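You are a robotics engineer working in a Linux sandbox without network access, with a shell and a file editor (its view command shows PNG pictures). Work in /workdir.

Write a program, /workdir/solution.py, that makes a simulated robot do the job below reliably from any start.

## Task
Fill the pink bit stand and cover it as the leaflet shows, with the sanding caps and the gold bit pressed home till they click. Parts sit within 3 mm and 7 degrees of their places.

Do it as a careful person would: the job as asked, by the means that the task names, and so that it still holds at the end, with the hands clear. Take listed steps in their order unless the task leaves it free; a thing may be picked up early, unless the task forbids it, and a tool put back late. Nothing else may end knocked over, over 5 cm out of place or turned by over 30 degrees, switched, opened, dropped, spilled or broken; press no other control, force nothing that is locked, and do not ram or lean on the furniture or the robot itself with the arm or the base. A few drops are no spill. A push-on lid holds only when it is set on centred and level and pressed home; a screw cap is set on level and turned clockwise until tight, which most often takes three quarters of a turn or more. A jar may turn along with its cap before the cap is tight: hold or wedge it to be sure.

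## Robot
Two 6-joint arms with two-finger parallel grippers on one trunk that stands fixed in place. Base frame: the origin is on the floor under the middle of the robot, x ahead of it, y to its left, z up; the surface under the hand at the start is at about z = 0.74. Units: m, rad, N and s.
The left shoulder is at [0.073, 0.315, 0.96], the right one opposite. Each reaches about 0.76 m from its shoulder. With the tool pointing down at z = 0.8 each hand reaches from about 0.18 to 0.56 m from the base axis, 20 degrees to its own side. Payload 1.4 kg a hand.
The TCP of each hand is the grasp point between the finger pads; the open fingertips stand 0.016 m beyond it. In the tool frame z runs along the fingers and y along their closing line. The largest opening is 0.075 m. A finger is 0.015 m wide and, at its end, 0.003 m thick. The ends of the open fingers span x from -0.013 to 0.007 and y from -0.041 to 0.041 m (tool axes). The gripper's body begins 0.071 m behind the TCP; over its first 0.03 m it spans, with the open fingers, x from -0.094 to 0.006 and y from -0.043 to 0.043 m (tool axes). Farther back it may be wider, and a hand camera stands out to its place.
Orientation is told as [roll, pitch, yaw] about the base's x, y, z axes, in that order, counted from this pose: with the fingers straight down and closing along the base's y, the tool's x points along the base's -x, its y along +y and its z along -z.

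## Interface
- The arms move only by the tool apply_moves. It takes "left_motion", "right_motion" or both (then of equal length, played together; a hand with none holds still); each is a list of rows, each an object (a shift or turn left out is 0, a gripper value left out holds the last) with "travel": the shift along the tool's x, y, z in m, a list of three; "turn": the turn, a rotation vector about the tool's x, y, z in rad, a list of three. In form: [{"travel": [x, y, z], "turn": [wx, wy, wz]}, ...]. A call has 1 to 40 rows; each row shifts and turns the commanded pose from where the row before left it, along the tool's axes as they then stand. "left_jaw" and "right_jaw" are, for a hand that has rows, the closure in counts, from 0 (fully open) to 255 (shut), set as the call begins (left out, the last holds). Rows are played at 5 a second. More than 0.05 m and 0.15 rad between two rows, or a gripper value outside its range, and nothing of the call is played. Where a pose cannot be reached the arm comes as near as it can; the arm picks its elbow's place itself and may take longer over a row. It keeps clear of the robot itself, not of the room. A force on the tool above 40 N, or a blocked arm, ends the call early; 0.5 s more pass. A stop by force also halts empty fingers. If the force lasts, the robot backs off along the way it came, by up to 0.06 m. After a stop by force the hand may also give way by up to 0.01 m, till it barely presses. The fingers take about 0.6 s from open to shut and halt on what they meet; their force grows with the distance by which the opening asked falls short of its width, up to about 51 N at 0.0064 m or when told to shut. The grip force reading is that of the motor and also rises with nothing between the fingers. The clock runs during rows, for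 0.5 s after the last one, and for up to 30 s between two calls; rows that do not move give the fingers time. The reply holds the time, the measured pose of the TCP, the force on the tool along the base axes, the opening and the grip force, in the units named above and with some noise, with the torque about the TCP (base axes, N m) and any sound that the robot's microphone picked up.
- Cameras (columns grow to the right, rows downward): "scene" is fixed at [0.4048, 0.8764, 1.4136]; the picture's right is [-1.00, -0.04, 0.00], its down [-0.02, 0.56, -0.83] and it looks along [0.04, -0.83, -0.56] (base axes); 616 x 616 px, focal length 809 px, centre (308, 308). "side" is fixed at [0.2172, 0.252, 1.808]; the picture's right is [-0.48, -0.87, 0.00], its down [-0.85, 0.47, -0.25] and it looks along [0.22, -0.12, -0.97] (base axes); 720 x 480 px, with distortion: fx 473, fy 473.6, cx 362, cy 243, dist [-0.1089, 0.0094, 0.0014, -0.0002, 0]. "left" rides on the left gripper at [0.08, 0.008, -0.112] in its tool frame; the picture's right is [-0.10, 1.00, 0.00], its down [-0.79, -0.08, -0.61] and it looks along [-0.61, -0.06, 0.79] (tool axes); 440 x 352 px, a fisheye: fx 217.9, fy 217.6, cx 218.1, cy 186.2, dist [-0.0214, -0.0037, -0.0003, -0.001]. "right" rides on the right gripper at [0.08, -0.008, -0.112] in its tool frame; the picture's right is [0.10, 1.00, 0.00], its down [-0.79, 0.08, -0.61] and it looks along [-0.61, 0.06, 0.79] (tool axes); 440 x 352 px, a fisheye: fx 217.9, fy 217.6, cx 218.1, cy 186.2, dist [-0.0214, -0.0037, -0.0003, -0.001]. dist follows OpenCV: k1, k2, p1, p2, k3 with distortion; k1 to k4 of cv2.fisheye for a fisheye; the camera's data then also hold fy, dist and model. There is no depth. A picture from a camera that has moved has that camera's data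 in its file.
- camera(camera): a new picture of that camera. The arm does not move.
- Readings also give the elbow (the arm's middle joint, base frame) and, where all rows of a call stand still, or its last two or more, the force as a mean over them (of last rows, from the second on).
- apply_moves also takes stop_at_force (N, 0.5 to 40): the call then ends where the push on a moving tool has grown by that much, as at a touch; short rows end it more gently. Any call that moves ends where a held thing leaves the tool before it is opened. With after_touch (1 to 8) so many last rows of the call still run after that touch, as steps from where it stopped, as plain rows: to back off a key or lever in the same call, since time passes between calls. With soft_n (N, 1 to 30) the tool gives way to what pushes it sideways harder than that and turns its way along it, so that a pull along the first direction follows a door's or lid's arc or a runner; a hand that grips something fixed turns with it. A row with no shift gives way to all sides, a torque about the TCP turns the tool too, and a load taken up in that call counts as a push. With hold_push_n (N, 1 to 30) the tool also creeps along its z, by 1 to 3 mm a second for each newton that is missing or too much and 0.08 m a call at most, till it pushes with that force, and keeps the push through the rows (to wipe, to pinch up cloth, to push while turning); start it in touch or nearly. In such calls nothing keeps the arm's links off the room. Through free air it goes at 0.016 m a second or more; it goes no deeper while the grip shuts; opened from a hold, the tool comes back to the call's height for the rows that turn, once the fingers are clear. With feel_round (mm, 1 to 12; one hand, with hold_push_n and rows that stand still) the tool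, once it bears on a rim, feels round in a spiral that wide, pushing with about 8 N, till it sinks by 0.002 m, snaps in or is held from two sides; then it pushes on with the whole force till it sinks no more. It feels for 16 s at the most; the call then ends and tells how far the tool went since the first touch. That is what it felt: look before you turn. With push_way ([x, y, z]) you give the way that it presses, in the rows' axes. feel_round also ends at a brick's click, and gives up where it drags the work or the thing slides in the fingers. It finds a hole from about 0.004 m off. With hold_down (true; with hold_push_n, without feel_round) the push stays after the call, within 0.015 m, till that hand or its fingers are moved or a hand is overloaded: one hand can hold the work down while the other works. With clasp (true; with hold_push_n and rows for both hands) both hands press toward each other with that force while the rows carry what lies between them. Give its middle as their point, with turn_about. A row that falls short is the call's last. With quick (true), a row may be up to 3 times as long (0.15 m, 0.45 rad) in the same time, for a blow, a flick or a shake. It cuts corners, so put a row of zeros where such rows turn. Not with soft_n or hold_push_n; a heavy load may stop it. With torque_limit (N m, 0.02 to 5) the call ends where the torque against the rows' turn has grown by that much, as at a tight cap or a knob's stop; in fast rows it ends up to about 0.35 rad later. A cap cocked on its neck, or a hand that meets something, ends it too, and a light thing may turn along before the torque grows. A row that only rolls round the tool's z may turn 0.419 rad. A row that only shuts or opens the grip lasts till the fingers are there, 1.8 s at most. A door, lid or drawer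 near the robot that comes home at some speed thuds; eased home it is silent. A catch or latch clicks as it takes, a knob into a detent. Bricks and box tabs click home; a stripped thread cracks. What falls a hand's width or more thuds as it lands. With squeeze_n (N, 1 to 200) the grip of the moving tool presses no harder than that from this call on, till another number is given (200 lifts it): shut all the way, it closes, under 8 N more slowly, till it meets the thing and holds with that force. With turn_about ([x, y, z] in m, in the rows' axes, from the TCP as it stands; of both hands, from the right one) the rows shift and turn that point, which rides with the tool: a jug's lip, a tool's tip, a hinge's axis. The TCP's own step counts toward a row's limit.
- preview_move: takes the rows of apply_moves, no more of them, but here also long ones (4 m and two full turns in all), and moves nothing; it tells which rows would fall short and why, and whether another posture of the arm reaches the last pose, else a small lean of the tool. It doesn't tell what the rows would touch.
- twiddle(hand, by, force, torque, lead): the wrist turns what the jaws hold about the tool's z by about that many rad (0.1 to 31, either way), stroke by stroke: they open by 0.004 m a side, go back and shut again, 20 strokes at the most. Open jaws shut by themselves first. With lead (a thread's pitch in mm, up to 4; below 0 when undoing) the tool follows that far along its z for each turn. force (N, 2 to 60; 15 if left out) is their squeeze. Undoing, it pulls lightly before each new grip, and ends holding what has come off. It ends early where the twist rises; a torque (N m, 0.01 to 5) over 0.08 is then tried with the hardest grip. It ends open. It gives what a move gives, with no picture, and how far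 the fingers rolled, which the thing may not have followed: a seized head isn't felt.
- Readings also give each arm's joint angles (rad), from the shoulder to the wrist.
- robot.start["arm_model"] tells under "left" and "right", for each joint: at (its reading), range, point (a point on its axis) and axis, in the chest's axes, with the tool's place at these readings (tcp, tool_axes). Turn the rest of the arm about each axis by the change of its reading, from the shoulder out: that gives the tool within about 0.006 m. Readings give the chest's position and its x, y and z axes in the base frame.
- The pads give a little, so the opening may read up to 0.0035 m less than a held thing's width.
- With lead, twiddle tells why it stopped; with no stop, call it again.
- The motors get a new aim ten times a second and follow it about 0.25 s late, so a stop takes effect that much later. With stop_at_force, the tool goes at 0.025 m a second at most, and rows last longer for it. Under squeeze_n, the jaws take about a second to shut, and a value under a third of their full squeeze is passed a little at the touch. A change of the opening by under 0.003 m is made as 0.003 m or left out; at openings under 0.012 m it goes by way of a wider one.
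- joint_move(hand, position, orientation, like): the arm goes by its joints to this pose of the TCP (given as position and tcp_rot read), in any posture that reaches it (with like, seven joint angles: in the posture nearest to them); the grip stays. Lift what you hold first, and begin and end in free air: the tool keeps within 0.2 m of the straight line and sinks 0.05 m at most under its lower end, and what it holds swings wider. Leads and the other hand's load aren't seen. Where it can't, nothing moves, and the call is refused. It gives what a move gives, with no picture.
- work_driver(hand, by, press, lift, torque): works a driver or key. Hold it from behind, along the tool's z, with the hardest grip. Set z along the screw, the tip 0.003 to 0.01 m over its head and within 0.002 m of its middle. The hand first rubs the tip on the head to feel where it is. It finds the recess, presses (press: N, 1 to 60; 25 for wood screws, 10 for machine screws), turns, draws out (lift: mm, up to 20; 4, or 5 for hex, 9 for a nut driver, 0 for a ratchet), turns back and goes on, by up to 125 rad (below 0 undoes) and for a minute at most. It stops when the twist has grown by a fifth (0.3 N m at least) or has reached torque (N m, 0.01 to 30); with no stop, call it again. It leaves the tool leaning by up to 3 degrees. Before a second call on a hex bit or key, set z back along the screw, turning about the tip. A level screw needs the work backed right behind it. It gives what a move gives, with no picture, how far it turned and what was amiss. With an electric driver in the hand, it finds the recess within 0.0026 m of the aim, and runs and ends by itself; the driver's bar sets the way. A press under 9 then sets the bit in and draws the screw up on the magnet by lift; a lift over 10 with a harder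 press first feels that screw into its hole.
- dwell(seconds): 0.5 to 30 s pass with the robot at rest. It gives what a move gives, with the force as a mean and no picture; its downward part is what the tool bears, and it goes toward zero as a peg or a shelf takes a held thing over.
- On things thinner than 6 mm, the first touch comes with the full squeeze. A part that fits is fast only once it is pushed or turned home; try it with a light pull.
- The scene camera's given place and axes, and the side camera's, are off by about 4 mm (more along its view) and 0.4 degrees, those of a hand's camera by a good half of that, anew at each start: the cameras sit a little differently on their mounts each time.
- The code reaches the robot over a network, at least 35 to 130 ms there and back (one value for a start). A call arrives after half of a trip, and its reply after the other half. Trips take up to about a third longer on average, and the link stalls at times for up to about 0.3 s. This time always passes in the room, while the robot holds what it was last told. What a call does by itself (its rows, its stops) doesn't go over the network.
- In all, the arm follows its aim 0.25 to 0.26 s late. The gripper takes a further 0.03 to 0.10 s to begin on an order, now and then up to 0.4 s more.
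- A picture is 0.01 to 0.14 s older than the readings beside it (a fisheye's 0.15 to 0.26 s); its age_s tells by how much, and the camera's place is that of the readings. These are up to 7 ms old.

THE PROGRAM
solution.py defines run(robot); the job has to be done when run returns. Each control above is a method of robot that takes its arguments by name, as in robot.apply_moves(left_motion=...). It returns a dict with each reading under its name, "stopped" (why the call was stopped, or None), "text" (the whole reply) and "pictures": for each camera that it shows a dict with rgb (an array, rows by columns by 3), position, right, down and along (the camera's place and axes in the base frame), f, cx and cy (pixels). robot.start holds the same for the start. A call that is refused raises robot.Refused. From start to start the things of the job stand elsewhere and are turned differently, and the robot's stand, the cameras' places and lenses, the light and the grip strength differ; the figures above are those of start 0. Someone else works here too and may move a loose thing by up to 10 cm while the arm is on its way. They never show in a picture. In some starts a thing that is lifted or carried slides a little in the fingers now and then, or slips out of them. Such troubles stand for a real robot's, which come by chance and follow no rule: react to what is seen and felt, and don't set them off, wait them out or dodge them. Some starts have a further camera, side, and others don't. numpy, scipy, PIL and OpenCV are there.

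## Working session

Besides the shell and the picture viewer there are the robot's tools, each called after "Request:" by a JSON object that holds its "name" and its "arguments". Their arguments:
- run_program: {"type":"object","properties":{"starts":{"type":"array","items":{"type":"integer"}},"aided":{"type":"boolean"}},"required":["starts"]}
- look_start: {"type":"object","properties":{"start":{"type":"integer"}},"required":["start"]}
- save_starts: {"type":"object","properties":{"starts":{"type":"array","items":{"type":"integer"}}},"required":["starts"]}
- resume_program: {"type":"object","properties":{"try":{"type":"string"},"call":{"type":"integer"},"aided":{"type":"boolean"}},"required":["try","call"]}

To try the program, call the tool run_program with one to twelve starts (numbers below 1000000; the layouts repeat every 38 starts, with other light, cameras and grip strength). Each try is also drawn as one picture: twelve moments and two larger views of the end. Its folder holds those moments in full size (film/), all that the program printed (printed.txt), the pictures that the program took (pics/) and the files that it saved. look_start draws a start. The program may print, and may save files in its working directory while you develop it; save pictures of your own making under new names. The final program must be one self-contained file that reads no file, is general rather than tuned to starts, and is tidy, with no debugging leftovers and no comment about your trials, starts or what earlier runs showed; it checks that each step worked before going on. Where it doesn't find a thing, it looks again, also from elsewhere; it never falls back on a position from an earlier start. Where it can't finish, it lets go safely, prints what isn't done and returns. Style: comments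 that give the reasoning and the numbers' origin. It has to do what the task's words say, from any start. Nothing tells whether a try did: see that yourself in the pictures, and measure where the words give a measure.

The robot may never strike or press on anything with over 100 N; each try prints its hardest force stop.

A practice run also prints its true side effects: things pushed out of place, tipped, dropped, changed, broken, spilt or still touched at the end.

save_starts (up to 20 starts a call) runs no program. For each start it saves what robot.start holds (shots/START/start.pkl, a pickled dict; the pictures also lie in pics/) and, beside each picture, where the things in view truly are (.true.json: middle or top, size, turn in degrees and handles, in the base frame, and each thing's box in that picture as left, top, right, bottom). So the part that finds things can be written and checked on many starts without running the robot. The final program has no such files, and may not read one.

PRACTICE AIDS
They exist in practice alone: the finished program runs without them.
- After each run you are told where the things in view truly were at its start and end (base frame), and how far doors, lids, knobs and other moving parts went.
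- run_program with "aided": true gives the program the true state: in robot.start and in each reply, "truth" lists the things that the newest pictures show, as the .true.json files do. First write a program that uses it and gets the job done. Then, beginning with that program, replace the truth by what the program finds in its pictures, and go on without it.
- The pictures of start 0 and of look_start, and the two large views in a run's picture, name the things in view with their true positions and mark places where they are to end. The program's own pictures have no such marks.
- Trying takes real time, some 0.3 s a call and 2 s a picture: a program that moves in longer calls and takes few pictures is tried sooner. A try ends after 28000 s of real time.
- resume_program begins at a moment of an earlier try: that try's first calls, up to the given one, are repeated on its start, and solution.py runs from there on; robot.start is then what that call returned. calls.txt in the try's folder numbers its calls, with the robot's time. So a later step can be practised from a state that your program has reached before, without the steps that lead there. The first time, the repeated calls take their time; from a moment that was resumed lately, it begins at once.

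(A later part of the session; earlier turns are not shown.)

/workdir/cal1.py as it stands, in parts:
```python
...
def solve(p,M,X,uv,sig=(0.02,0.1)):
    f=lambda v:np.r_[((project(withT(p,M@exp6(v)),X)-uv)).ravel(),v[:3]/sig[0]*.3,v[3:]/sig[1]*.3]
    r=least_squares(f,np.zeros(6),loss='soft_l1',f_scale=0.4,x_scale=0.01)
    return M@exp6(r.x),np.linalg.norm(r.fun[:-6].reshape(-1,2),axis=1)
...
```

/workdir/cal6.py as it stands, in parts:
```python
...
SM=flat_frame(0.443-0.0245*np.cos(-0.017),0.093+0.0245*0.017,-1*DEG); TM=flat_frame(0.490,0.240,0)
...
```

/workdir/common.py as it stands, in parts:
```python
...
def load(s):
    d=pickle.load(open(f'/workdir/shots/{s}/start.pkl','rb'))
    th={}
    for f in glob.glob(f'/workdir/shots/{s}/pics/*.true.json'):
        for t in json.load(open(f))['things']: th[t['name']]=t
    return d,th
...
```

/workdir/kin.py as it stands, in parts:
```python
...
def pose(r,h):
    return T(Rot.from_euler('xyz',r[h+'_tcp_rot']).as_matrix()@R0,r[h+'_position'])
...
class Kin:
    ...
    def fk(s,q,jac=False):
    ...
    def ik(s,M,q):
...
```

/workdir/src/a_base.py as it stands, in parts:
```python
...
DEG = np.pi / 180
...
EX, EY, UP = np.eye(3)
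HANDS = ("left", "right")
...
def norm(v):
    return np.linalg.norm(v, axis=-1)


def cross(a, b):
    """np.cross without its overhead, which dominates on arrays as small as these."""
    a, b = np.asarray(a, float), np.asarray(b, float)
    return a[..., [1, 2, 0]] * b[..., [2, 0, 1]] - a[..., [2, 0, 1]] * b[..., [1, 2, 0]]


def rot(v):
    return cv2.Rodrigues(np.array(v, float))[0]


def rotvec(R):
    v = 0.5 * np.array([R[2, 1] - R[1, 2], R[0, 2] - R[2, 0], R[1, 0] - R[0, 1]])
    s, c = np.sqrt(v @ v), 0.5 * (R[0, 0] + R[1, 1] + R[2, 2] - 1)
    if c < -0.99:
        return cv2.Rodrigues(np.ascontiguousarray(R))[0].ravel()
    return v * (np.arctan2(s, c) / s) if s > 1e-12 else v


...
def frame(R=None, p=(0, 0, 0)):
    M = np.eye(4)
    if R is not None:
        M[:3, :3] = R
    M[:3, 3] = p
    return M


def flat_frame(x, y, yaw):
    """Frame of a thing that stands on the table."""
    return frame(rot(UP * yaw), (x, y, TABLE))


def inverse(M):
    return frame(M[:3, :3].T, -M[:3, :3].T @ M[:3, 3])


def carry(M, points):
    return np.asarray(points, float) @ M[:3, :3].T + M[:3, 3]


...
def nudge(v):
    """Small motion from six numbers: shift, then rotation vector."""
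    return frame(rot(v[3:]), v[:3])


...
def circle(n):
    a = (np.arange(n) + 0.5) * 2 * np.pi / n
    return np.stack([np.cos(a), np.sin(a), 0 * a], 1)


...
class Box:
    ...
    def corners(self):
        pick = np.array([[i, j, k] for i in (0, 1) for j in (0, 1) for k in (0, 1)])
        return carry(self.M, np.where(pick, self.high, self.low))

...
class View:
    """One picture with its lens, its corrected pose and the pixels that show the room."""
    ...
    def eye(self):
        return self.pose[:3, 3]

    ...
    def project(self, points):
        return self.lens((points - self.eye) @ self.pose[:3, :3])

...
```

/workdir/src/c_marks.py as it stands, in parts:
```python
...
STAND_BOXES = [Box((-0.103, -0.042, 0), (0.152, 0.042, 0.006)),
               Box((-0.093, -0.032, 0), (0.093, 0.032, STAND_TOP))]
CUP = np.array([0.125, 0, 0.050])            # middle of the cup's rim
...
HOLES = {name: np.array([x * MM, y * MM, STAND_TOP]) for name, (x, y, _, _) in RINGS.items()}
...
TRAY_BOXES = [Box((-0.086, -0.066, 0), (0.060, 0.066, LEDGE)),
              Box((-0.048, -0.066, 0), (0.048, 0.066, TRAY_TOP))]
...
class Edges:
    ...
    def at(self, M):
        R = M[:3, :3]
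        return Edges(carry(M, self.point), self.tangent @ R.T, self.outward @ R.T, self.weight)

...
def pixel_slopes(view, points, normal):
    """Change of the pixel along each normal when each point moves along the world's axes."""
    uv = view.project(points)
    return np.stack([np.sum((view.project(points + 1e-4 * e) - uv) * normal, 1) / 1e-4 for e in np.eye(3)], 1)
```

```bash
cd /workdir && cat > cal7.py <<'EOF'
import sys; sys.path.insert(0,'src')
from c_marks import *
import pickle
from cal6 import SM,TM
np.set_printoptions(precision=2,suppress=True,linewidth=170)
O=pickle.load(open('cal_e.pkl','rb'))
O=[o for o in O if o['good']>60]
print(len(O))
# geometry params: per group of edges an outward offset and a height offset; stand pose
groups={}
def key(loc,out,isS):
    if isS:
        for n,h in HOLES.items():
            if norm(loc-h)<0.0095: return 'ring '+n
    return ('S' if isS else 'T')+f"{out[0]:+.0f}{out[1]:+.0f} z{loc[2]*1e3:.0f} at{(loc@out)*1e3:.0f}"
for o in O:
    o['g']=np.array([groups.setdefault(key(l,u,s),len(groups)) for l,u,s in zip(o['loc'],o['out'],o['isS'])])
G=len(groups); names=list(groups)
x=np.zeros(3+4*G)
def pts(o,x):
    p=x[3:].reshape(G,4)[o['g']]
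    loc=o['loc']+p[:,:1]*o['out']+p[:,1:]
    S=SM@frame(rot(UP*x[2]),(x[0],x[1],0))
    return np.where(o['isS'][:,None],carry(S,loc),carry(TM,loc))
for it in range(6):
    H=np.zeros((len(x),)*2); b=np.zeros(len(x)); sub=[]; R=[]
    for o in O:
        v=o['v']; X=pts(o,x); n=o['n']
        r=np.sum((o['uv']-v.project(X))*n,1); g=pixel_slopes(v,X,n); Jp=-np.c_[g,cross(X-v.eye,g)]
        W=o['w']/(1+(r/0.5)**2)/0.5**2; R.append(r)
        Jx=np.zeros((len(r),len(x))); s=o['isS']; gl=np.where(s[:,None],g@SM[:3,:3],g)
        Jx[s,0]=gl[s,0];Jx[s,1]=gl[s,1];Jx[s,2]=cross(o['loc'][s],gl[s])[:,2]
        i=np.arange(len(r)); Jx[i,3+4*o['g']]=np.sum(gl*o['out'],1)
        for k in range(3): Jx[i,4+k+4*o['g']]=gl[:,k]
        A=Jp.T@(Jp*W[:,None])+np.diag(1/np.array([.01]*3+[.05]*3)**2); B=Jp.T@(Jx*W[:,None]); c=Jp.T@(W*r); Ai=np.linalg.inv(A)
        H+=Jx.T@(Jx*W[:,None])-B.T@Ai@B; b+=Jx.T@(W*r)-B.T@Ai@c; sub.append((Ai,B,c))
    sig=np.r_[.01,.01,.05,np.concatenate([[.001,1e-6,1e-6,1e-6] if n.startswith('ring') else [.001,1e-6,1e-6,.0005] for n in names])]
    dx=np.linalg.solve(H+np.diag(1/sig**2),b-x/sig**2); x+=dx
    for o,(Ai,B,c) in zip(O,sub):
        s=Ai@(c-B@dx); v=o['v']; v.pose=frame(rot(s[3:])@v.pose[:3,:3],v.eye+s[:3]); o['cov']=Ai
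    print(it,np.median(np.abs(np.concatenate(R))))
print('stand',x[:3]*1e3)
cnt=np.bincount(np.concatenate([o['g'] for o in O]))
for n,p,c in sorted(zip(names,x[3:].reshape(G,4)*1e3,cnt),key=lambda t:t[0]): print(f'{n:26s}',p[[0,3]],c)
for o in O: o['X']=pts(o,x); o['v'].raw=None; o['v'].free=None
pickle.dump(O,open('cal_f.pkl','wb'))
EOF
python3 cal7.py
```

```text
177
0 0.3181648596787521
1 0.1716556225210248
2 0.15937765914028876
3 0.15741254326159224
4 0.1566094714691838
5 0.1563717909645209
stand [-1.37  0.46 -0.92]
S+0+1 z20 at32             [ 3.19 -2.41] 976
S+0+1 z6 at42              [0.26 1.98] 1375
S+1+0 z20 at93             [0.6 0.2] 44
S+1+0 z6 at152             [-0.05  1.77] 727
S-0-1 z20 at32             [ 2.34 -2.3 ] 956
S-0-1 z6 at42              [0.49 0.88] 1784
S-1-0 z20 at93             [0.14 0.09] 20
S-1-0 z6 at103             [0.34 1.59] 589
T+0+1 z0 at66              [0.92 0.1 ] 429
T+0+1 z20 at66             [0.39 0.26] 2050
T+0+1 z6 at66              [ 0.75 -1.39] 791
T+1+0 z20 at48             [ 3.91 -2.94] 1863
T+1+0 z6 at60              [ 2.53 -0.63] 1857
T-0-1 z0 at66              [ 0.1  -1.12] 4646
T-0-1 z20 at66             [ 0.75 -1.83] 978
T-0-1 z6 at66              [ 0.88 -4.03] 685
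T-1-0 z0 at86              [ 1.9  -1.04] 2954
T-1-0 z20 at48             [ 1.87 -0.  ] 9
T-1-0 z6 at86              [ 1.74 -0.09] 409
ring blue                  [-0.05  0.  ] 1718
ring green                 [-0.03  0.  ] 2050
ring large mandrel         [ 0.07 -0.  ] 1992
ring medium mandrel        [ 0.37 -0.  ] 1752
ring orange                [-0.34  0.  ] 1534
ring pink                  [-0.09  0.  ] 2188
ring purple                [-0.12 -0.  ] 2210
ring red                   [-0.17  0.  ] 2241
ring small mandrel         [ 0.59 -0.  ] 1282
ring white                 [-0.21  0.  ] 2180
ring yellow                [-0.26  0.  ] 2101
```

```bash
cd /workdir && cat > ov1.py <<'EOF'
import sys; sys.path.insert(0,'src')
from c_marks import *
import pickle
from cal6 import SM,TM
O=pickle.load(open('cal_e.pkl','rb')); F={(o['s'],o['i']):o for o in pickle.load(open('cal_f.pkl','rb'))}
SM=SM@frame(rot(UP*-0.00092),(-0.00137,0.00046,0))
def drawbox(im,v,b,sc,col):
    c=b.corners()
    for i in range(8):
        for k in (1,2,4):
            if not i&k:
                P=c[i]+(c[i|k]-c[i])*np.linspace(0,1,25)[:,None]
                for u in (v.project(P)+.5)*sc-.5: cv2.circle(im,tuple(np.round(u).astype(int)),1,col,-1)
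ims=[]
sel=[o for o in O if o['s']==0 and (0,o['i']) in F]
sel.sort(key=lambda o:-(o['v'].pose[2,2]))
for o in [sel[int(k)] for k in sys.argv[1:]]:
    v=o['v']; v.pose=F[0,o['i']]['v'].pose; sc=3
    im=cv2.resize(np.clip(v.raw*1.3,0,255).astype(np.uint8)[...,::-1],None,fx=sc,fy=sc,interpolation=cv2.INTER_CUBIC)
    for b in STAND_BOXES: drawbox(im,v,b.at(SM),sc,(0,255,0))
    for b in TRAY_BOXES: drawbox(im,v,b.at(TM),sc,(0,255,255))
    ims.append(im[:660])
cv2.imwrite('view/a.png',np.vstack(ims))
EOF
python3 ov1.py 0 3
```

```text
(no output)
```

View /workdir/view/a.png

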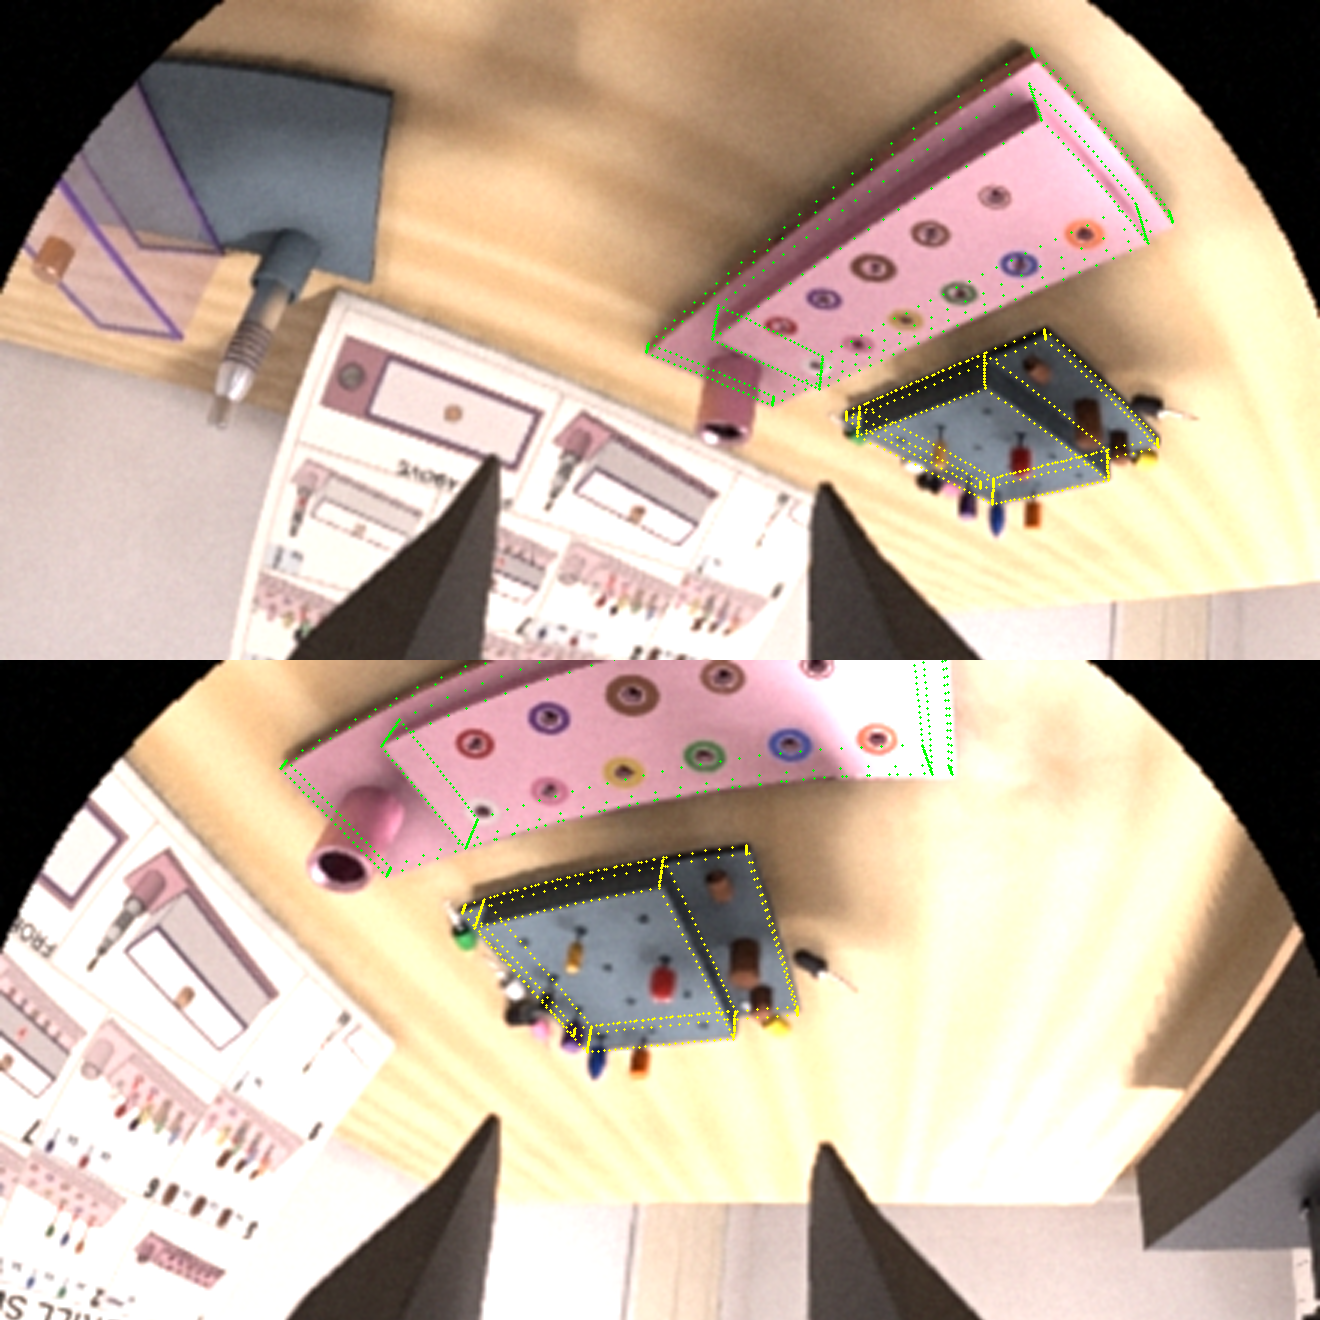

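```bash
cd /workdir && cat > cal8.py <<'EOF'
import sys; sys.path.insert(0,'src')
from c_marks import *
import pickle
from kin import Kin,J,pose
from common import load
from scipy.optimize import least_squares
np.set_printoptions(precision=2,suppress=True,linewidth=170)
O=pickle.load(open('cal_f.pkl','rb'))
d,_=load(0); KIN={h:Kin(d,h) for h in HANDS}
TC={h:inverse(pose(d,h))@View(h,d['pictures'][h]).told for h in KIN}
for o in O:
    k=KIN[o['h']]; q=np.array(o['r0'][o['h']+'_joint angles'])[J]
    o['q']=k.ik(o['v'].told@inverse(TC[o['h']]),q)[0]
    o['qd']=np.sign(o['qc'][-1]-o['qc'][0])
    M,Jm,P,A=k.fk(o['q'],True)
    pts=[(P[1]+P[2])/2,(P[2]+P[3])/2,P[4],carry(M,np.array([-0.044,0,-0.11]))]; ms=[1.2,1.0,0.9,0.7]; first=[1,2,3,5]
    o['tau']=np.array([sum(m*9.81*A[j]@np.cross(x-P[j],[0,0,-1]) for x,m,f in zip(pts,ms,first) if f>=j) for j in range(6)])
    o['L']=np.linalg.cholesky(np.linalg.inv(o['cov'])).T
def model(o,x,terms):
    q=o['q'].copy(); i=6; B=np.eye(4); k=KIN[o['h']]; pt=k.pt; ax=k.ax
    for t in terms:
        v=x[i:i+6]; i+=6
        if t=='off': q=q+v
        if t=='tau': q=q+v*o['tau']
        if t=='dir': q=q+v*o['qd']
        if t=='sgn': q=q+v*np.tanh(o['tau']/0.05)
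        if t=='gain': q=q+v*(o['q']-[0,0.7,1.2,0.9,1.57,0])
        if t=='sin': q=q+v*np.sin(o['q'])
        if t=='cos': q=q+v*np.cos(o['q'])
        if t=='base': c=frame(None,k.pt[0]); B=c@nudge(v)@inverse(c)
    return B@k.fk(q)@TC[o['h']]@nudge(x[:6])
def err(o,x,terms):
    M=model(o,x,terms); P=o['v'].pose
    return np.r_[M[:3,3]-P[:3,3],rotvec(M[:3,:3]@P[:3,:3].T)]
def tcp_err(o,x,terms):
    M=model(o,x,terms); P=o['v'].pose; t=inverse(TC[o['h']])[:3,3]
    return carry(M,t)-carry(P,t)
def fit(Q,terms,show=False):
    def f(x): return np.r_[np.concatenate([o['L']@err(o,x,terms) for o in Q]),x[:6]/np.array([.003]*3+[.006]*3),x[6:]/0.03]
    n=6+6*len(terms)
    r=least_squares(f,np.zeros(n),x_scale=0.01,max_nfev=25,loss='soft_l1',f_scale=3); e=r.fun[:-n]
    te=np.array([tcp_err(o,r.x,terms) for o in Q])
    print(Q[0]['s'],Q[0]['h'],terms,'chi',np.sqrt(np.median((e.reshape(-1,6)**2).mean(1))).round(2),'tcp mm',np.median(np.abs(te),0)*1.48e3,'deg',np.median(np.abs([err(o,r.x,terms)[3:] for o in Q]),0)*1.48/DEG)
    if show:
        for t,v in zip(['cam']+terms,r.x.reshape(-1,6)): print('    ',t,(v*1e3).round(1))
    return r.x
if __name__=='__main__':
  for h in KIN:
    for s in(0,38,76):
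        Q=[o for o in O if o['s']==s and o['h']==h]
        if s==0:
          for terms in(['off'],['off','base'],['off','tau'],['off','dir'],['off','sgn'],['off','gain']): fit(Q,terms)
          fit(Q,['off','base','tau','dir','sgn','gain'],True)
        fit(Q,['off','base'],True)
EOF
time python3 cal8.py
```

```text
0 left ['off'] chi 10.63 tcp mm [1.86 2.81 1.47] deg [0.86 0.31 0.21]
0 left ['off', 'base'] chi 4.84 tcp mm [0.76 1.36 0.61] deg [0.35 0.23 0.19]
0 left ['off', 'tau'] chi 9.49 tcp mm [1.19 2.18 1.41] deg [0.68 0.51 0.16]
0 left ['off', 'dir'] chi 8.75 tcp mm [1.86 2.41 1.48] deg [0.74 0.3  0.14]
0 left ['off', 'sgn'] chi 10.55 tcp mm [1.87 2.77 1.46] deg [0.85 0.3  0.21]
0 left ['off', 'gain'] chi 6.21 tcp mm [1.61 2.   1.42] deg [0.64 0.63 0.24]
0 left ['off', 'base', 'tau', 'dir', 'sgn', 'gain'] chi 2.98 tcp mm [0.68 1.04 0.4 ] deg [0.28 0.25 0.11]
     cam [-0.4 -0.4 -2.5 -9.5 -0.1  0.6]
     off [ 1.7 13.5 10.5 -2.4 21.7 -8.8]
     base [  5.9  -2.2  -0.    3.8 -18.2  -1.7]
     tau [ -0.   -0.7  -1.5  19.6 -94.7  -1.4]
     dir [-1.4 -0.3 -0.  -0.2 -0.7 -0.6]
     sgn [  0.   13.5  10.5   8.4   3.2 -29.4]
     gain [  2.9   4.7  -1.3  11.1 -34.9  -1.8]
0 left ['off', 'base'] chi 4.84 tcp mm [0.76 1.36 0.61] deg [0.35 0.23 0.19]
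     cam [-0.3  2.4 -5.7 -7.4 -0.   0.6]
     off [ 2.2 20.4 -2.9 31.2 20.6 -8.9]
     base [  5.3  -1.8  -6.7   4.5 -17.5  -2.2]
38 left ['off', 'base'] chi 4.36 tcp mm [0.72 1.03 0.67] deg [0.38 0.33 0.14]
     cam [ 2.5  2.1 -4.8  0.1  0.4 -1.2]
     off [ 0.3 19.6 -5.5 33.8 19.4 -1.8]
     base [  6.   -3.9  -7.2   5.9 -16.1  -0.3]
76 left ['off', 'base'] chi 4.48 tcp mm [0.53 1.26 0.58] deg [0.33 0.24 0.2 ]
     cam [ 0.5  2.4 -3.5  1.7 -3.7 -2.8]
     off [ 1.5 17.5 -3.2 32.  19.9 -7.6]
     base [  5.3  -1.4  -7.1   6.7 -14.4  -1.5]
0 right ['off'] chi 11.48 tcp mm [5.39 3.33 3.36] deg [0.75 1.39 0.88]
0 right ['off', 'base'] chi 4.4 tcp mm [0.69 0.96 0.95] deg [0.18 0.26 0.15]
0 right ['off', 'tau'] chi 8.75 tcp mm [5.36 3.36 1.25] deg [0.6  1.32 1.22]
0 right ['off', 'dir'] chi 10.74 tcp mm [4.36 2.73 1.27] deg [0.61 1.04 0.89]
0 right ['off', 'sgn'] chi 10.13 tcp mm [5.52 3.55 3.29] deg [0.94 1.23 0.92]
0 right ['off', 'gain'] chi 8.2 tcp mm [4.9  3.67 1.27] deg [0.53 1.31 1.25]
0 right ['off', 'base', 'tau', 'dir', 'sgn', 'gain'] chi 4.24 tcp mm [0.73 0.82 0.65] deg [0.1  0.22 0.17]
     cam [ -0.8   1.8  -4.1 -12.7  -1.   -2.1]
     off [ -4.7  14.5 -26.3 -15.9 -28.7 -40.2]
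     base [-17.6   2.4  -6.9  14.1 -30.8  -4.7]
     tau [  0.    0.1   7.9 -32.    3.8  -0.3]
     dir [-0.7 -0.2 -1.5 -1.2 -0.4 -1. ]
     sgn [ -0.   14.5 -26.3 -16.4  -1.8  -5.9]
     gain [ -1.5  -1.1  -4.8 -32.  -19.1  -0.6]
0 right ['off', 'base'] chi 4.4 tcp mm [0.69 0.96 0.95] deg [0.18 0.26 0.15]
     cam [ -1.5   2.9  -6.8 -14.1   2.5   1.1]
     off [ -3.7  35.2  -0.9 -73.2 -21.8 -38.5]
     base [-17.3   1.7  -1.4   9.9 -21.9  -3.7]
38 right ['off', 'base'] chi 5.64 tcp mm [1.15 1.19 1.18] deg [0.14 0.22 0.18]
     cam [ 0.4  1.1 -6.7 -7.3  3.2  0.2]
     off [ -2.4  28.1  -1.7 -73.1 -23.5 -44.5]
     base [-18.   -0.7  -0.8   4.5 -16.9  -2.4]
76 right ['off', 'base'] chi 4.76 tcp mm [0.82 1.1  1.05] deg [0.17 0.21 0.15]
     cam [-0.8  1.3 -6.2 -6.6  5.5  0.9]
     off [ -4.4  30.3   0.7 -77.6 -23.9 -42.9]
     base [-18.2   1.8   0.8   6.  -15.9  -4.4]
real	0m51.950s
user	0m55.195s
sys	0m0.232s
```

```bash
cd /workdir && cat > reach1.py <<'EOF'
import sys; sys.path.insert(0,'src')
from c_marks import *
from common import load
B={'left':np.array([.06,.3]),'right':np.array([.06,-.3])}
for s in range(38):
    d,th=load(s); t=th.get('bit stand')
    if t is None: print(s,'no stand'); continue
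    y=t['yaw']*DEG; S=flat_frame(*t['centre'][:2],y)@frame(None,(-0.0245,0,0))
    H=carry(S,list(HOLES.values()))[:,:2]; C=carry(S,CUP)[:2]
    rl=norm(H-B['left']); rr=norm(H-B['right'])
    parts=np.array([v['centre'][:2] for k,v in th.items() if k not in('bit stand','drill handpiece','clear dust cover')])
    pl=norm(parts-B['left']); pr=norm(parts-B['right'])
    f=lambda k:'%.2f'%norm(np.array(th[k]['centre'][:2])-B['right']) if k in th else ' -- '
    print(f"{s:2d} c={t['centre'][0]:.2f},{t['centre'][1]:+.2f} yaw{t['yaw']:5.0f} | holesL {rl.min():.2f}-{rl.max():.2f} R {rr.min():.2f}-{rr.max():.2f} best {np.minimum(rl,rr).max():.2f} mandL {rl[6:9].max():.2f} R {rr[6:9].max():.2f}| cup L {norm(C-B['left']):.2f} R {norm(C-B['right']):.2f} | parts L {np.median(pl):.2f},{pl.max():.2f} R {np.median(pr):.2f} | hp {f('drill handpiece')} cov {f('clear dust cover')}")
EOF
python3 reach1.py
```

```text
 0 c=0.44,+0.09 yaw   -1 | holesL 0.34-0.47 R 0.48-0.60 best 0.47 mandL 0.42 R 0.52| cup L 0.53 R 0.62 | parts L 0.46,0.51 R 0.71 | hp 0.54 cov 0.46
 1 c=0.51,-0.17 yaw   -2 | holesL 0.57-0.69 R 0.38-0.52 best 0.52 mandL 0.65 R 0.44| cup L 0.73 R 0.56 | parts L 0.53,0.62 R 0.62 | hp 0.58 cov 0.50
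 2 c=0.46,-0.03 yaw -139 | holesL 0.50-0.56 R 0.44-0.59 best 0.56 mandL 0.52 R 0.57| cup L 0.51 R 0.39 | parts L 0.47,0.57 R 0.67 | hp 0.52 cov 0.37
 3 c=0.46,-0.07 yaw   18 | holesL 0.49-0.58 R 0.37-0.52 best 0.52 mandL 0.55 R 0.44| cup L 0.60 R 0.56 | parts L 0.43,0.51 R 0.64 | hp 0.53 cov 0.39
 4 c=0.48,-0.10 yaw -162 | holesL 0.55-0.64 R 0.41-0.56 best 0.56 mandL 0.61 R 0.55| cup L 0.54 R 0.37 | parts L 0.46,0.56 R 0.63 | hp 0.52 cov 0.35
 5 c=0.48,-0.07 yaw  172 | holesL 0.52-0.65 R 0.43-0.56 best 0.56 mandL 0.62 R 0.56| cup L 0.48 R 0.40 | parts L 0.45,0.52 R 0.66 | hp 0.51 cov 0.41
 6 c=0.46,-0.04 yaw   70 | holesL 0.50-0.58 R 0.40-0.52 best 0.52 mandL 0.58 R 0.47| cup L 0.50 R 0.56 | parts L 0.45,0.54 R 0.67 | hp 0.52 cov 0.37
 7 c=0.48,-0.01 yaw  149 | holesL 0.48-0.63 R 0.48-0.57 best 0.57 mandL 0.61 R 0.57| cup L 0.43 R 0.48 | parts L 0.51,0.58 R 0.72 | hp 0.57 cov 0.49
 8 c=0.46,-0.03 yaw  -89 | holesL 0.45-0.56 R 0.45-0.55 best 0.50 mandL 0.49 R 0.52| cup L 0.58 R 0.43 | parts L 0.43,0.52 R 0.66 | hp 0.52 cov 0.38
 9 c=0.45,+0.03 yaw  -30 | holesL 0.37-0.52 R 0.47-0.55 best 0.52 mandL 0.45 R 0.49| cup L 0.57 R 0.55 | parts L 0.40,0.51 R 0.68 | hp 0.53 cov 0.34
10 c=0.46,+0.01 yaw  -90 | holesL 0.43-0.53 R 0.47-0.58 best 0.50 mandL 0.46 R 0.55| cup L 0.56 R 0.45 | parts L 0.43,0.52 R 0.69 | hp 0.53 cov 0.44
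11 c=0.46,-0.09 yaw  -90 | holesL 0.49-0.60 R 0.42-0.51 best 0.50 mandL 0.53 R 0.48| cup L 0.63 R 0.41 | parts L 0.42,0.58 R 0.63 | hp 0.52 cov 0.41
12 c=0.47,+0.08 yaw  180 | holesL 0.43-0.57 R 0.51-0.64 best 0.57 mandL 0.54 R 0.64| cup L 0.38 R 0.49 | parts L 0.48,0.58 R 0.77 | hp 0.61 cov 0.48
13 c=0.47,-0.06 yaw  154 | holesL 0.50-0.64 R 0.43-0.54 best 0.54 mandL 0.62 R 0.54| cup L 0.45 R 0.43 | parts L 0.48,0.54 R 0.66 | hp 0.52 cov 0.38
14 c=0.48,-0.00 yaw  -10 | holesL 0.43-0.56 R 0.45-0.57 best 0.56 mandL 0.51 R 0.49| cup L 0.61 R 0.59 | parts L 0.47,0.56 R 0.73 | hp 0.57 cov 0.49
15 c=0.45,-0.11 yaw    6 | holesL 0.49-0.60 R 0.35-0.49 best 0.49 mandL 0.56 R 0.40| cup L 0.63 R 0.53 | parts L 0.46,0.61 R 0.57 | hp 0.52 cov 0.42
16 c=0.49,-0.04 yaw  170 | holesL 0.51-0.64 R 0.45-0.57 best 0.57 mandL 0.62 R 0.57| cup L 0.46 R 0.43 | parts L 0.44,0.55 R 0.66 | hp 0.52 cov 0.37
17 c=0.47,-0.01 yaw  143 | holesL 0.46-0.61 R 0.48-0.55 best 0.55 mandL 0.60 R 0.55| cup L 0.41 R 0.49 | parts L 0.50,0.56 R 0.73 | hp 0.58 cov 0.41
18 c=0.53,-0.09 yaw   93 | holesL 0.56-0.68 R 0.47-0.54 best 0.54 mandL 0.68 R 0.52| cup L 0.54 R 0.56 | parts L 0.52,0.58 R 0.66 | hp 0.57 cov 0.52
19 c=0.44,-0.03 yaw   54 | holesL 0.49-0.53 R 0.37-0.51 best 0.50 mandL 0.53 R 0.45| cup L 0.50 R 0.56 | parts L 0.45,0.55 R 0.66 | hp 0.51 cov 0.39
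20 c=0.43,-0.05 yaw    0 | holesL 0.43-0.55 R 0.37-0.50 best 0.50 mandL 0.51 R 0.42| cup L 0.59 R 0.54 | parts L 0.47,0.53 R 0.67 | hp 0.52 cov 0.38
21 c=0.49,-0.05 yaw   22 | holesL 0.49-0.58 R 0.40-0.55 best 0.55 mandL 0.55 R 0.47| cup L 0.60 R 0.60 | parts L 0.41,0.54 R 0.66 | hp 0.52 cov 0.39
22 c=0.50,-0.03 yaw   17 | holesL 0.48-0.58 R 0.42-0.57 best 0.57 mandL 0.55 R 0.48| cup L 0.61 R 0.61 | parts L 0.49,0.57 R 0.66 | hp 0.57 cov 0.39
23 c=0.50,-0.08 yaw   -9 | holesL 0.49-0.62 R 0.41-0.54 best 0.54 mandL 0.57 R 0.46| cup L 0.67 R 0.58 | parts L 0.45,0.56 R 0.66 | hp 0.52 cov 0.43
24 c=0.48,+0.03 yaw    8 | holesL 0.41-0.53 R 0.45-0.58 best 0.53 mandL 0.49 R 0.50| cup L 0.57 R 0.62 | parts L 0.46,0.60 R 0.74 | hp 0.55 cov 0.44
25 c=0.47,-0.14 yaw -122 | holesL 0.57-0.64 R 0.40-0.53 best 0.53 mandL 0.58 R 0.50| cup L 0.64 R 0.37 | parts L 0.51,0.87 R 0.60 | hp 0.52 cov 0.45
26 c=0.49,-0.08 yaw -151 | holesL 0.54-0.63 R 0.43-0.58 best 0.58 mandL 0.59 R 0.57| cup L 0.54 R 0.38 | parts L 0.43,0.53 R 0.66 | hp 0.52 cov 0.41
27 c=0.44,-0.04 yaw  137 | holesL 0.46-0.61 R 0.43-0.50 best 0.50 mandL 0.60 R 0.50| cup L 0.41 R 0.44 | parts L 0.45,0.57 R 0.67 | hp 0.52 cov 0.34
28 c=0.42,-0.04 yaw  147 | holesL 0.45-0.60 R 0.42-0.50 best 0.50 mandL 0.58 R 0.50| cup L 0.40 R 0.42 | parts L 0.40,0.57 R 0.64 | hp 0.53 cov 0.38
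29 c=0.47,-0.14 yaw  -85 | holesL 0.53-0.65 R 0.41-0.49 best 0.49 mandL 0.57 R 0.45| cup L 0.69 R 0.42 | parts L 0.51,0.58 R 0.57 | hp 0.52 cov 0.37
30 c=0.46,-0.10 yaw    6 | holesL 0.49-0.60 R 0.36-0.50 best 0.50 mandL 0.56 R 0.42| cup L 0.63 R 0.54 | parts L 0.43,0.51 R 0.64 | hp 0.52 cov 0.36
31 c=0.53,-0.08 yaw -147 | holesL 0.58-0.66 R 0.47-0.61 best 0.61 mandL 0.62 R 0.60| cup L 0.58 R 0.41 | parts L 0.49,0.59 R 0.66 | hp 0.55 cov 0.48
32 c=0.43,-0.17 yaw -172 | holesL 0.57-0.67 R 0.34-0.49 best 0.49 mandL 0.63 R 0.48| cup L 0.56 R 0.29 | parts L 0.49,0.54 R 0.59 | hp 0.50 cov 0.39
33 c=0.47,-0.09 yaw  -11 | holesL 0.47-0.60 R 0.38-0.51 best 0.51 mandL 0.55 R 0.43| cup L 0.65 R 0.54 | parts L 0.45,0.53 R 0.65 | hp 0.51 cov 0.42
34 c=0.48,-0.04 yaw  137 | holesL 0.49-0.64 R 0.46-0.53 best 0.53 mandL 0.63 R 0.53| cup L 0.44 R 0.47 | parts L 0.44,0.53 R 0.67 | hp 0.52 cov 0.42
35 c=0.48,+0.06 yaw  -91 | holesL 0.43-0.52 R 0.52-0.63 best 0.52 mandL 0.45 R 0.60| cup L 0.53 R 0.49 | parts L 0.46,0.52 R 0.75 | hp 0.54 cov 0.41
36 c=0.49,-0.14 yaw  154 | holesL 0.57-0.71 R 0.41-0.53 best 0.53 mandL 0.69 R 0.53| cup L 0.52 R 0.40 | parts L 0.47,0.56 R 0.58 | hp 0.52 cov 0.40
37 c=0.46,-0.02 yaw   22 | holesL 0.45-0.54 R 0.40-0.54 best 0.52 mandL 0.51 R 0.46| cup L 0.56 R 0.59 | parts L 0.48,0.53 R 0.66 | hp 0.52 cov 0.34
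```

```bash
cd /workdir && cat > cal9.py <<'EOF'
from cal8 import *
# general model: a twist after each joint (and at base), shared over starts + per-start offsets and camera
def chain(o,tw,off,cam):
    k=KIN[o['h']]; q=o['q']+off; M=np.eye(4); J=[]
    for i in range(7):
        c=k.pt[i] if i<6 else k.T0[:3,3]
        J.append((M[:3,:3].copy(),carry(M,c)))
        C=frame(None,c); M=M@C@nudge(tw[i])@(frame(rot(k.ax[i]*(q[i]-k.q0[i]))) if i<6 else np.eye(4))@inverse(C)
    M=M@k.T0@TC[o['h']]@nudge(cam)
    cols=[]
    for R,p in J+[(M[:3,:3],M[:3,3])]:
        cols.append(np.vstack([np.c_[R,cross(R.T,M[:3,3]-p).T],np.c_[np.zeros((3,3)),R]]))
    Jq=np.stack([cols[i][:,3:]@k.ax[i] for i in range(6)],1)
    return M,np.hstack(cols[:7]),Jq,cols[7]
def run(h,st,sr,extra=(),show=False):
    Q=[o for o in O if o['h']==h]; S=[0,38,76]
    n0=42+6*len(extra); x=np.zeros(n0+36)
    sig=np.r_[np.tile([st]*3+[sr]*3,7),[0.02]*6*len(extra),np.tile([.003]*6+[.002]*3+[.005]*3,3)]
    sig[:6]=[.02]*6
    for i in range(6): sig[6*i+3+np.argmax(np.abs(KIN[h].ax[i]))]=0.05
    fe=lambda o,t:{'tau':o['tau']/np.array([1,8,5,1,.3,.3]),'dir':o['qd'],'gain':o['q']-[0,.7,1.2,.9,1.57,0],'sgn':np.tanh(o['tau']/0.05)}[t]
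    for it in range(8):
        H=np.diag(1/sig**2); b=-x/sig**2; E=[];TE=[];chi=[]
        for o in Q:
            i=n0+12*S.index(o['s']); off=x[i:i+6]+sum(x[42+6*j:48+6*j]*fe(o,t) for j,t in enumerate(extra))
            M,Jt,Jq,Jc=chain(o,x[:42].reshape(7,6),off,x[i+6:i+12]); P=o['v'].pose
            e=np.r_[P[:3,3]-M[:3,3],rotvec(P[:3,:3]@M[:3,:3].T)]
            Jx=np.zeros((6,len(x))); Jx[:,:42]=Jt; Jx[:,i:i+6]=Jq; Jx[:,i+6:i+12]=Jc
            for j,t in enumerate(extra): Jx[:,42+6*j:48+6*j]=Jq*fe(o,t)
            Wm=np.linalg.inv(o['cov']*2+Jq@Jq.T*0.0007**2); c=e@Wm@e/6; Wm=Wm/(1+c/4); chi.append(c)
            H+=Jx.T@Wm@Jx; b+=Jx.T@Wm@e; E.append(e)
            t=inverse(TC[h])[:3,3]; TE.append(carry(P,t)-carry(M,t))
        x+=np.linalg.solve(H,b)
    print(h,st,sr,extra,'chi',np.sqrt(np.median(chi)).round(2),'tcp',np.median(np.abs(TE),0)*1.48e3,'deg',np.median(np.abs(E),0)[3:]*1.48/DEG)
    if show: print(x.reshape(-1,6)*1e3)
    return x
if __name__=='__main__':
  for h in HANDS:
    run(h,1e-5,1e-5); run(h,0.005,1e-5); run(h,1e-5,0.02); run(h,.005,.02,show=True)
    for e in ('tau','dir','gain','sgn'): run(h,.005,.02,(e,))
    run(h,.005,.02,('tau','dir','gain'),True)
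EOF
time python3 cal9.py
```

```text
left 1e-05 1e-05 () chi 1.42 tcp [0.77 1.09 0.64] deg [0.26 0.25 0.17]
left 0.005 1e-05 () chi 1.23 tcp [0.66 1.16 0.54] deg [0.28 0.24 0.16]
left 1e-05 0.02 () chi 1.29 tcp [0.69 1.17 0.65] deg [0.26 0.28 0.17]
left 0.005 0.02 () chi 1.21 tcp [0.64 1.05 0.56] deg [0.26 0.26 0.16]
[[ 7.32 -2.4  -8.03  6.77 -9.84 -3.18]
 [-0.66 -1.03 -0.51 -6.17  5.24 -0.45]
 [ 0.67  0.51  0.15 -2.73  0.63 -0.62]
 [-0.57 -0.92  1.36 -7.4   7.6   0.85]
 [-0.12 -0.39 -0.57 -3.01 26.62 -0.07]
 [-1.33  0.65  2.37 -1.4   1.79 -4.96]
 [-0.96  0.23  2.36  1.69 -4.34 -0.69]
 [ 0.47 -1.01  1.11 -0.23  0.34 -0.96]
 [-0.87  0.07 -1.52 -6.09 -0.76  3.73]
 [ 0.63  1.21 -2.8   0.17 -1.08  1.75]
 [ 0.96  0.01  0.12  3.36  4.87 -3.52]
 [-1.09 -0.1   1.72  0.19  0.77 -0.8 ]
 [-0.05  0.05  1.01  2.39 -4.01 -0.1 ]]
left 0.005 0.02 ('tau',) chi 1.15 tcp [0.71 1.   0.56] deg [0.27 0.22 0.18]
left 0.005 0.02 ('dir',) chi 1.12 tcp [0.76 1.08 0.54] deg [0.24 0.27 0.13]
left 0.005 0.02 ('gain',) chi 1.11 tcp [0.68 1.13 0.63] deg [0.28 0.21 0.14]
left 0.005 0.02 ('sgn',) chi 1.2 tcp [0.67 1.04 0.58] deg [0.26 0.25 0.16]
left 0.005 0.02 ('tau', 'dir', 'gain') chi 0.97 tcp [0.61 0.95 0.57] deg [0.28 0.18 0.1 ]
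[[  6.94  -2.83  -3.25   4.56 -12.99  -1.71]
 [  0.69   0.82  -0.21  -9.5    7.1   -0.28]
 [ -1.03  -1.16   1.37 -20.89  15.46  -1.03]
 [ -0.41  -0.46  -2.26  -4.08   4.42   2.05]
 [ -0.84  -0.95  -1.39   1.81  22.59  -2.93]
 [ -1.52  -0.35   0.87   1.51   3.21  -3.99]
 [ -1.1    0.17   0.87   0.36  -3.65  -0.58]
 [  0.     2.66 -26.81  24.47  10.98  -0.05]
 [ -1.22  -0.73  -0.22  -0.29  -0.46  -0.25]
 [  4.26  -0.95  -5.06   9.13   4.37  -2.16]
 [  0.48  -1.02   1.28  -0.36   0.49  -0.99]
 [ -0.9    0.    -1.47  -6.08  -0.82   3.64]
 [  0.59   1.14  -2.65   0.17  -1.28   1.81]
 [  0.98  -0.05   0.18   3.37   4.94  -3.42]
 [ -1.05   0.01   1.66   0.27   0.88  -0.83]
 [ -0.07   0.01   1.07   2.54  -4.1   -0.17]]
right 1e-05 1e-05 () chi 1.63 tcp [1.47 0.99 1.48] deg [0.2  0.19 0.23]
right 0.005 1e-05 () chi 1.29 tcp [0.76 0.92 0.69] deg [0.19 0.22 0.19]
right 1e-05 0.02 () chi 1.1 tcp [0.67 0.94 0.74] deg [0.1  0.2  0.15]
right 0.005 0.02 () chi 0.98 tcp [0.7  0.8  0.64] deg [0.12 0.15 0.16]
[[-13.77   4.88  -2.75  -7.15  -5.82  -4.49]
 [ -2.55  -3.33  -0.16   2.25   2.13  -0.61]
 [  1.06   0.63  -0.58   7.57  -5.19  -2.03]
 [ -0.87  -1.48  -3.23  23.17 -21.7   -1.42]
 [  0.5    0.01  -2.03  23.43  -8.4    4.33]
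 [ -0.83   1.19   4.2   11.35   8.61  35.77]
 [ -0.7   -0.37   4.18   4.23  -4.93   5.52]
 [ -0.44   0.99  -1.55  -0.34   0.63   1.06]
 [ -0.66   1.22  -0.05  -3.37  -2.43   2.17]
 [  0.31  -2.28   3.6    0.31  -0.31  -1.14]
 [  0.55  -0.75  -0.58  -0.09   1.81  -3.02]
 [  0.11   1.31  -2.15  -0.36  -0.66  -0.04]
 [  0.07  -0.15   0.04   2.87   0.98   0.71]]
right 0.005 0.02 ('tau',) chi 0.98 tcp [0.74 0.79 0.63] deg [0.08 0.15 0.19]
right 0.005 0.02 ('dir',) chi 0.94 tcp [0.68 0.72 0.62] deg [0.13 0.15 0.15]
right 0.005 0.02 ('gain',) chi 0.9 tcp [0.78 0.79 0.6 ] deg [0.08 0.16 0.15]
right 0.005 0.02 ('sgn',) chi 0.98 tcp [0.67 0.81 0.69] deg [0.1  0.16 0.19]
right 0.005 0.02 ('tau', 'dir', 'gain') chi 0.9 tcp [0.66 0.81 0.58] deg [0.08 0.17 0.15]
[[-18.01   0.53  -2.07   0.5  -13.68  -5.48]
 [  0.81   0.81  -0.11   1.98   3.05  -0.86]
 [  0.94   0.95  -1.12   7.53  -6.52   0.47]
 [  0.01  -0.07  -3.25  24.53 -23.    -0.13]
 [  0.46   0.43   0.09  22.73  -7.23   3.83]
 [ -1.1    1.86   2.19   9.08   9.72  37.05]
 [ -0.88  -0.47   2.17   3.36  -6.02   5.66]
 [  0.     0.69   9.24  -3.03  -0.09  -0.29]
 [ -0.97  -0.54  -0.59  -0.04  -0.4   -0.38]
 [ -4.13   2.61  -2.84  -7.55  -9.7    0.81]
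 [ -0.44   1.18  -1.7   -0.36   0.67   1.07]
 [ -0.67   1.15  -0.02  -3.35  -2.4    2.21]
 [  0.31  -2.49   3.74   0.31  -0.33  -1.17]
 [  0.54  -0.83  -0.46   0.04   1.74  -3.08]
 [  0.11   1.35  -2.15  -0.36  -0.66  -0.03]
 [  0.07  -0.22   0.12   2.85   0.97   0.69]]
real	0m10.512s
user	0m10.054s
sys	0m0.193s
```

```bash
cd /workdir && python3 -c "
from common import *
from kin import *
np.set_printoptions(precision=4,suppress=True,linewidth=170)
d,_=load(0); print(d.keys())
for h in ('left','right'):
    k=Kin(d,h); print(h,k.lim.T)
    M,Jm,P,A=k.fk(np.array([0,0,np.pi/2,0,np.pi/2,0]),True); print(np.c_[P,A]); print(M)
for s in range(0,38,5):
    d,_=load(s); k=Kin(d,'left'); M,Jm,P,A=k.fk(np.array([0,0,np.pi/2,0,np.pi/2,0]),True); print(s,d['chest position'],np.array(d['chest axes']).ravel(),M[:3,3],P[3],d['left_position'],d['right_position'])
"; cat runs/007_start0/calls.txt | head; cat runs/007_start0/solution.py
```

```text
dict_keys(['stopped', 'text', 'time_s', 'left_position', 'left_tcp_rot', 'left_contact_force', 'left_torque', 'left_opening', 'left_grip_force', 'left_joint angles', 'left_elbow', 'right_position', 'right_tcp_rot', 'right_contact_force', 'right_torque', 'right_opening', 'right_grip_force', 'right_joint angles', 'right_elbow', 'chest position', 'chest axes', 'pictures', 'arm_model'])
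left [[-2.5831 -1.5359  0.0349 -1.5359  0.0349 -2.0595]
 [ 3.0194  2.0595  3.0543  1.5359  3.1067  2.0595]]
[[ 0.0598  0.3     0.9192  0.      0.     -1.    ]
 [ 0.0798  0.3     0.9601 -0.      1.      0.    ]
 [ 0.0798  0.3     1.2241 -0.      1.      0.    ]
 [ 0.3248  0.3     1.2841 -0.      1.     -0.    ]
 [ 0.3988  0.3     1.3236 -0.0001 -0.      1.    ]
 [ 0.4341  0.3     1.2841 -1.      0.     -0.0001]]
[[ 0.     -0.      1.      0.5651]
 [-0.      1.      0.      0.3   ]
 [-1.     -0.      0.      1.2401]
 [ 0.      0.      0.      1.    ]]
right [[-2.5831 -1.5359  0.0349 -1.5359  0.0349 -2.0595]
 [ 3.0194  2.0595  3.0543  1.5359  3.1067  2.0595]]
[[ 0.0598 -0.3     0.9192  0.      0.      1.    ]
 [ 0.0798 -0.2999  0.9601 -0.0001  1.      0.    ]
 [ 0.0798 -0.3     1.2241 -0.0001  1.      0.    ]
 [ 0.3248 -0.3     1.2841 -0.0001  1.      0.    ]
 [ 0.3987 -0.3     1.3235 -0.      0.0001 -1.    ]
 [ 0.4341 -0.3     1.2841  1.      0.0002 -0.    ]]
[[-0.     -0.0002  1.      0.565 ]
 [-0.      1.      0.0002 -0.3   ]
 [-1.     -0.     -0.      1.2401]
 [ 0.      0.      0.      1.    ]]
0 [-0.0002, 0.0, 0.9601] [1. 0. 0. 0. 1. 0. 0. 0. 1.] [0.5651 0.3    1.2401] [0.3248 0.3    1.2841] [0.2021, 0.5167, 0.9628] [0.2721, -0.0188, 0.9636]
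5 [0.0001, -0.0001, 0.9601] [1. 0. 0. 0. 1. 0. 0. 0. 1.] [0.5654 0.3    1.2401] [0.3251 0.2998 1.2841] [0.2503, 0.4745, 1.0106] [0.3191, -0.0984, 0.9639]
10 [0.0001, 0.0, 0.96] [1. 0. 0. 0. 1. 0. 0. 0. 1.] [0.5654 0.3    1.24  ] [0.3251 0.3    1.284 ] [0.3061, 0.2492, 0.9623] [0.2658, -0.065, 0.9626]
15 [0.0001, -0.0002, 0.96] [1. 0. 0. 0. 1. 0. 0. 0. 1.] [0.5653 0.2998 1.24  ] [0.3251 0.2997 1.284 ] [0.2762, 0.4377, 0.995] [0.325, -0.2234, 1.0065]
20 [0.0, 0.0002, 0.96] [ 1.      0.0004  0.     -0.0004  1.      0.      0.      0.      1.    ] [0.5652 0.3002 1.2401] [0.3249 0.3002 1.284 ] [0.2556, 0.4706, 0.9924] [0.2536, -0.0998, 1.0131]
25 [0.0001, -0.0002, 0.9599] [1. 0. 0. 0. 1. 0. 0. 0. 1.] [0.5654 0.2998 1.2399] [0.3251 0.2998 1.2839] [0.2795, 0.4356, 1.0096] [0.3543, -0.174, 0.9635]
30 [0.0, 0.0001, 0.96] [ 1.      0.0004  0.     -0.0004  1.      0.      0.      0.      1.    ] [0.5653 0.3001 1.2401] [0.325  0.3001 1.284 ] [0.3389, 0.2014, 0.9636] [0.2618, -0.0774, 1.0071]
35 [-0.0001, 0.0001, 0.9601] [ 1.      0.0004  0.     -0.0004  1.      0.      0.      0.      1.    ] [0.5653 0.3001 1.2401] [0.325  0.3    1.2841] [0.3726, 0.2542, 0.9622] [0.2709, -0.0346, 0.9624]
1 3.2 s apply_moves
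2 6.5 s apply_moves
3 8.1 s apply_moves
4 10.3 s apply_moves
5 12.1 s apply_moves
6 13.6 s apply_moves
7 16.2 s apply_moves
8 18.6 s apply_moves
9 20.1 s apply_moves
10 20.2 s camera
import sys; sys.path.insert(0,'/workdir')
from dev import *
def run(robot):
    D=Dev(robot)
    h='left'
    D.go('right',rad('right',[0.25,-0.35,0.95],0),pr=False)
    D.go(h,T(ori(pitch=-10),[0.35,0.17,0.87]),left_jaw=255,pr=False)
    D.go(h,T(ori(pitch=-10),[0.35,0.17,0.768]))
    for y in (0.14,0.12,0.10,0.06,0.02):
        D.go(h,T(ori(pitch=-10),[0.35,y,0.768]),step=0.005)
    D.go(h,T(ori(pitch=-10),[0.35,0.05,0.88]))
    D.cam('scene')
```

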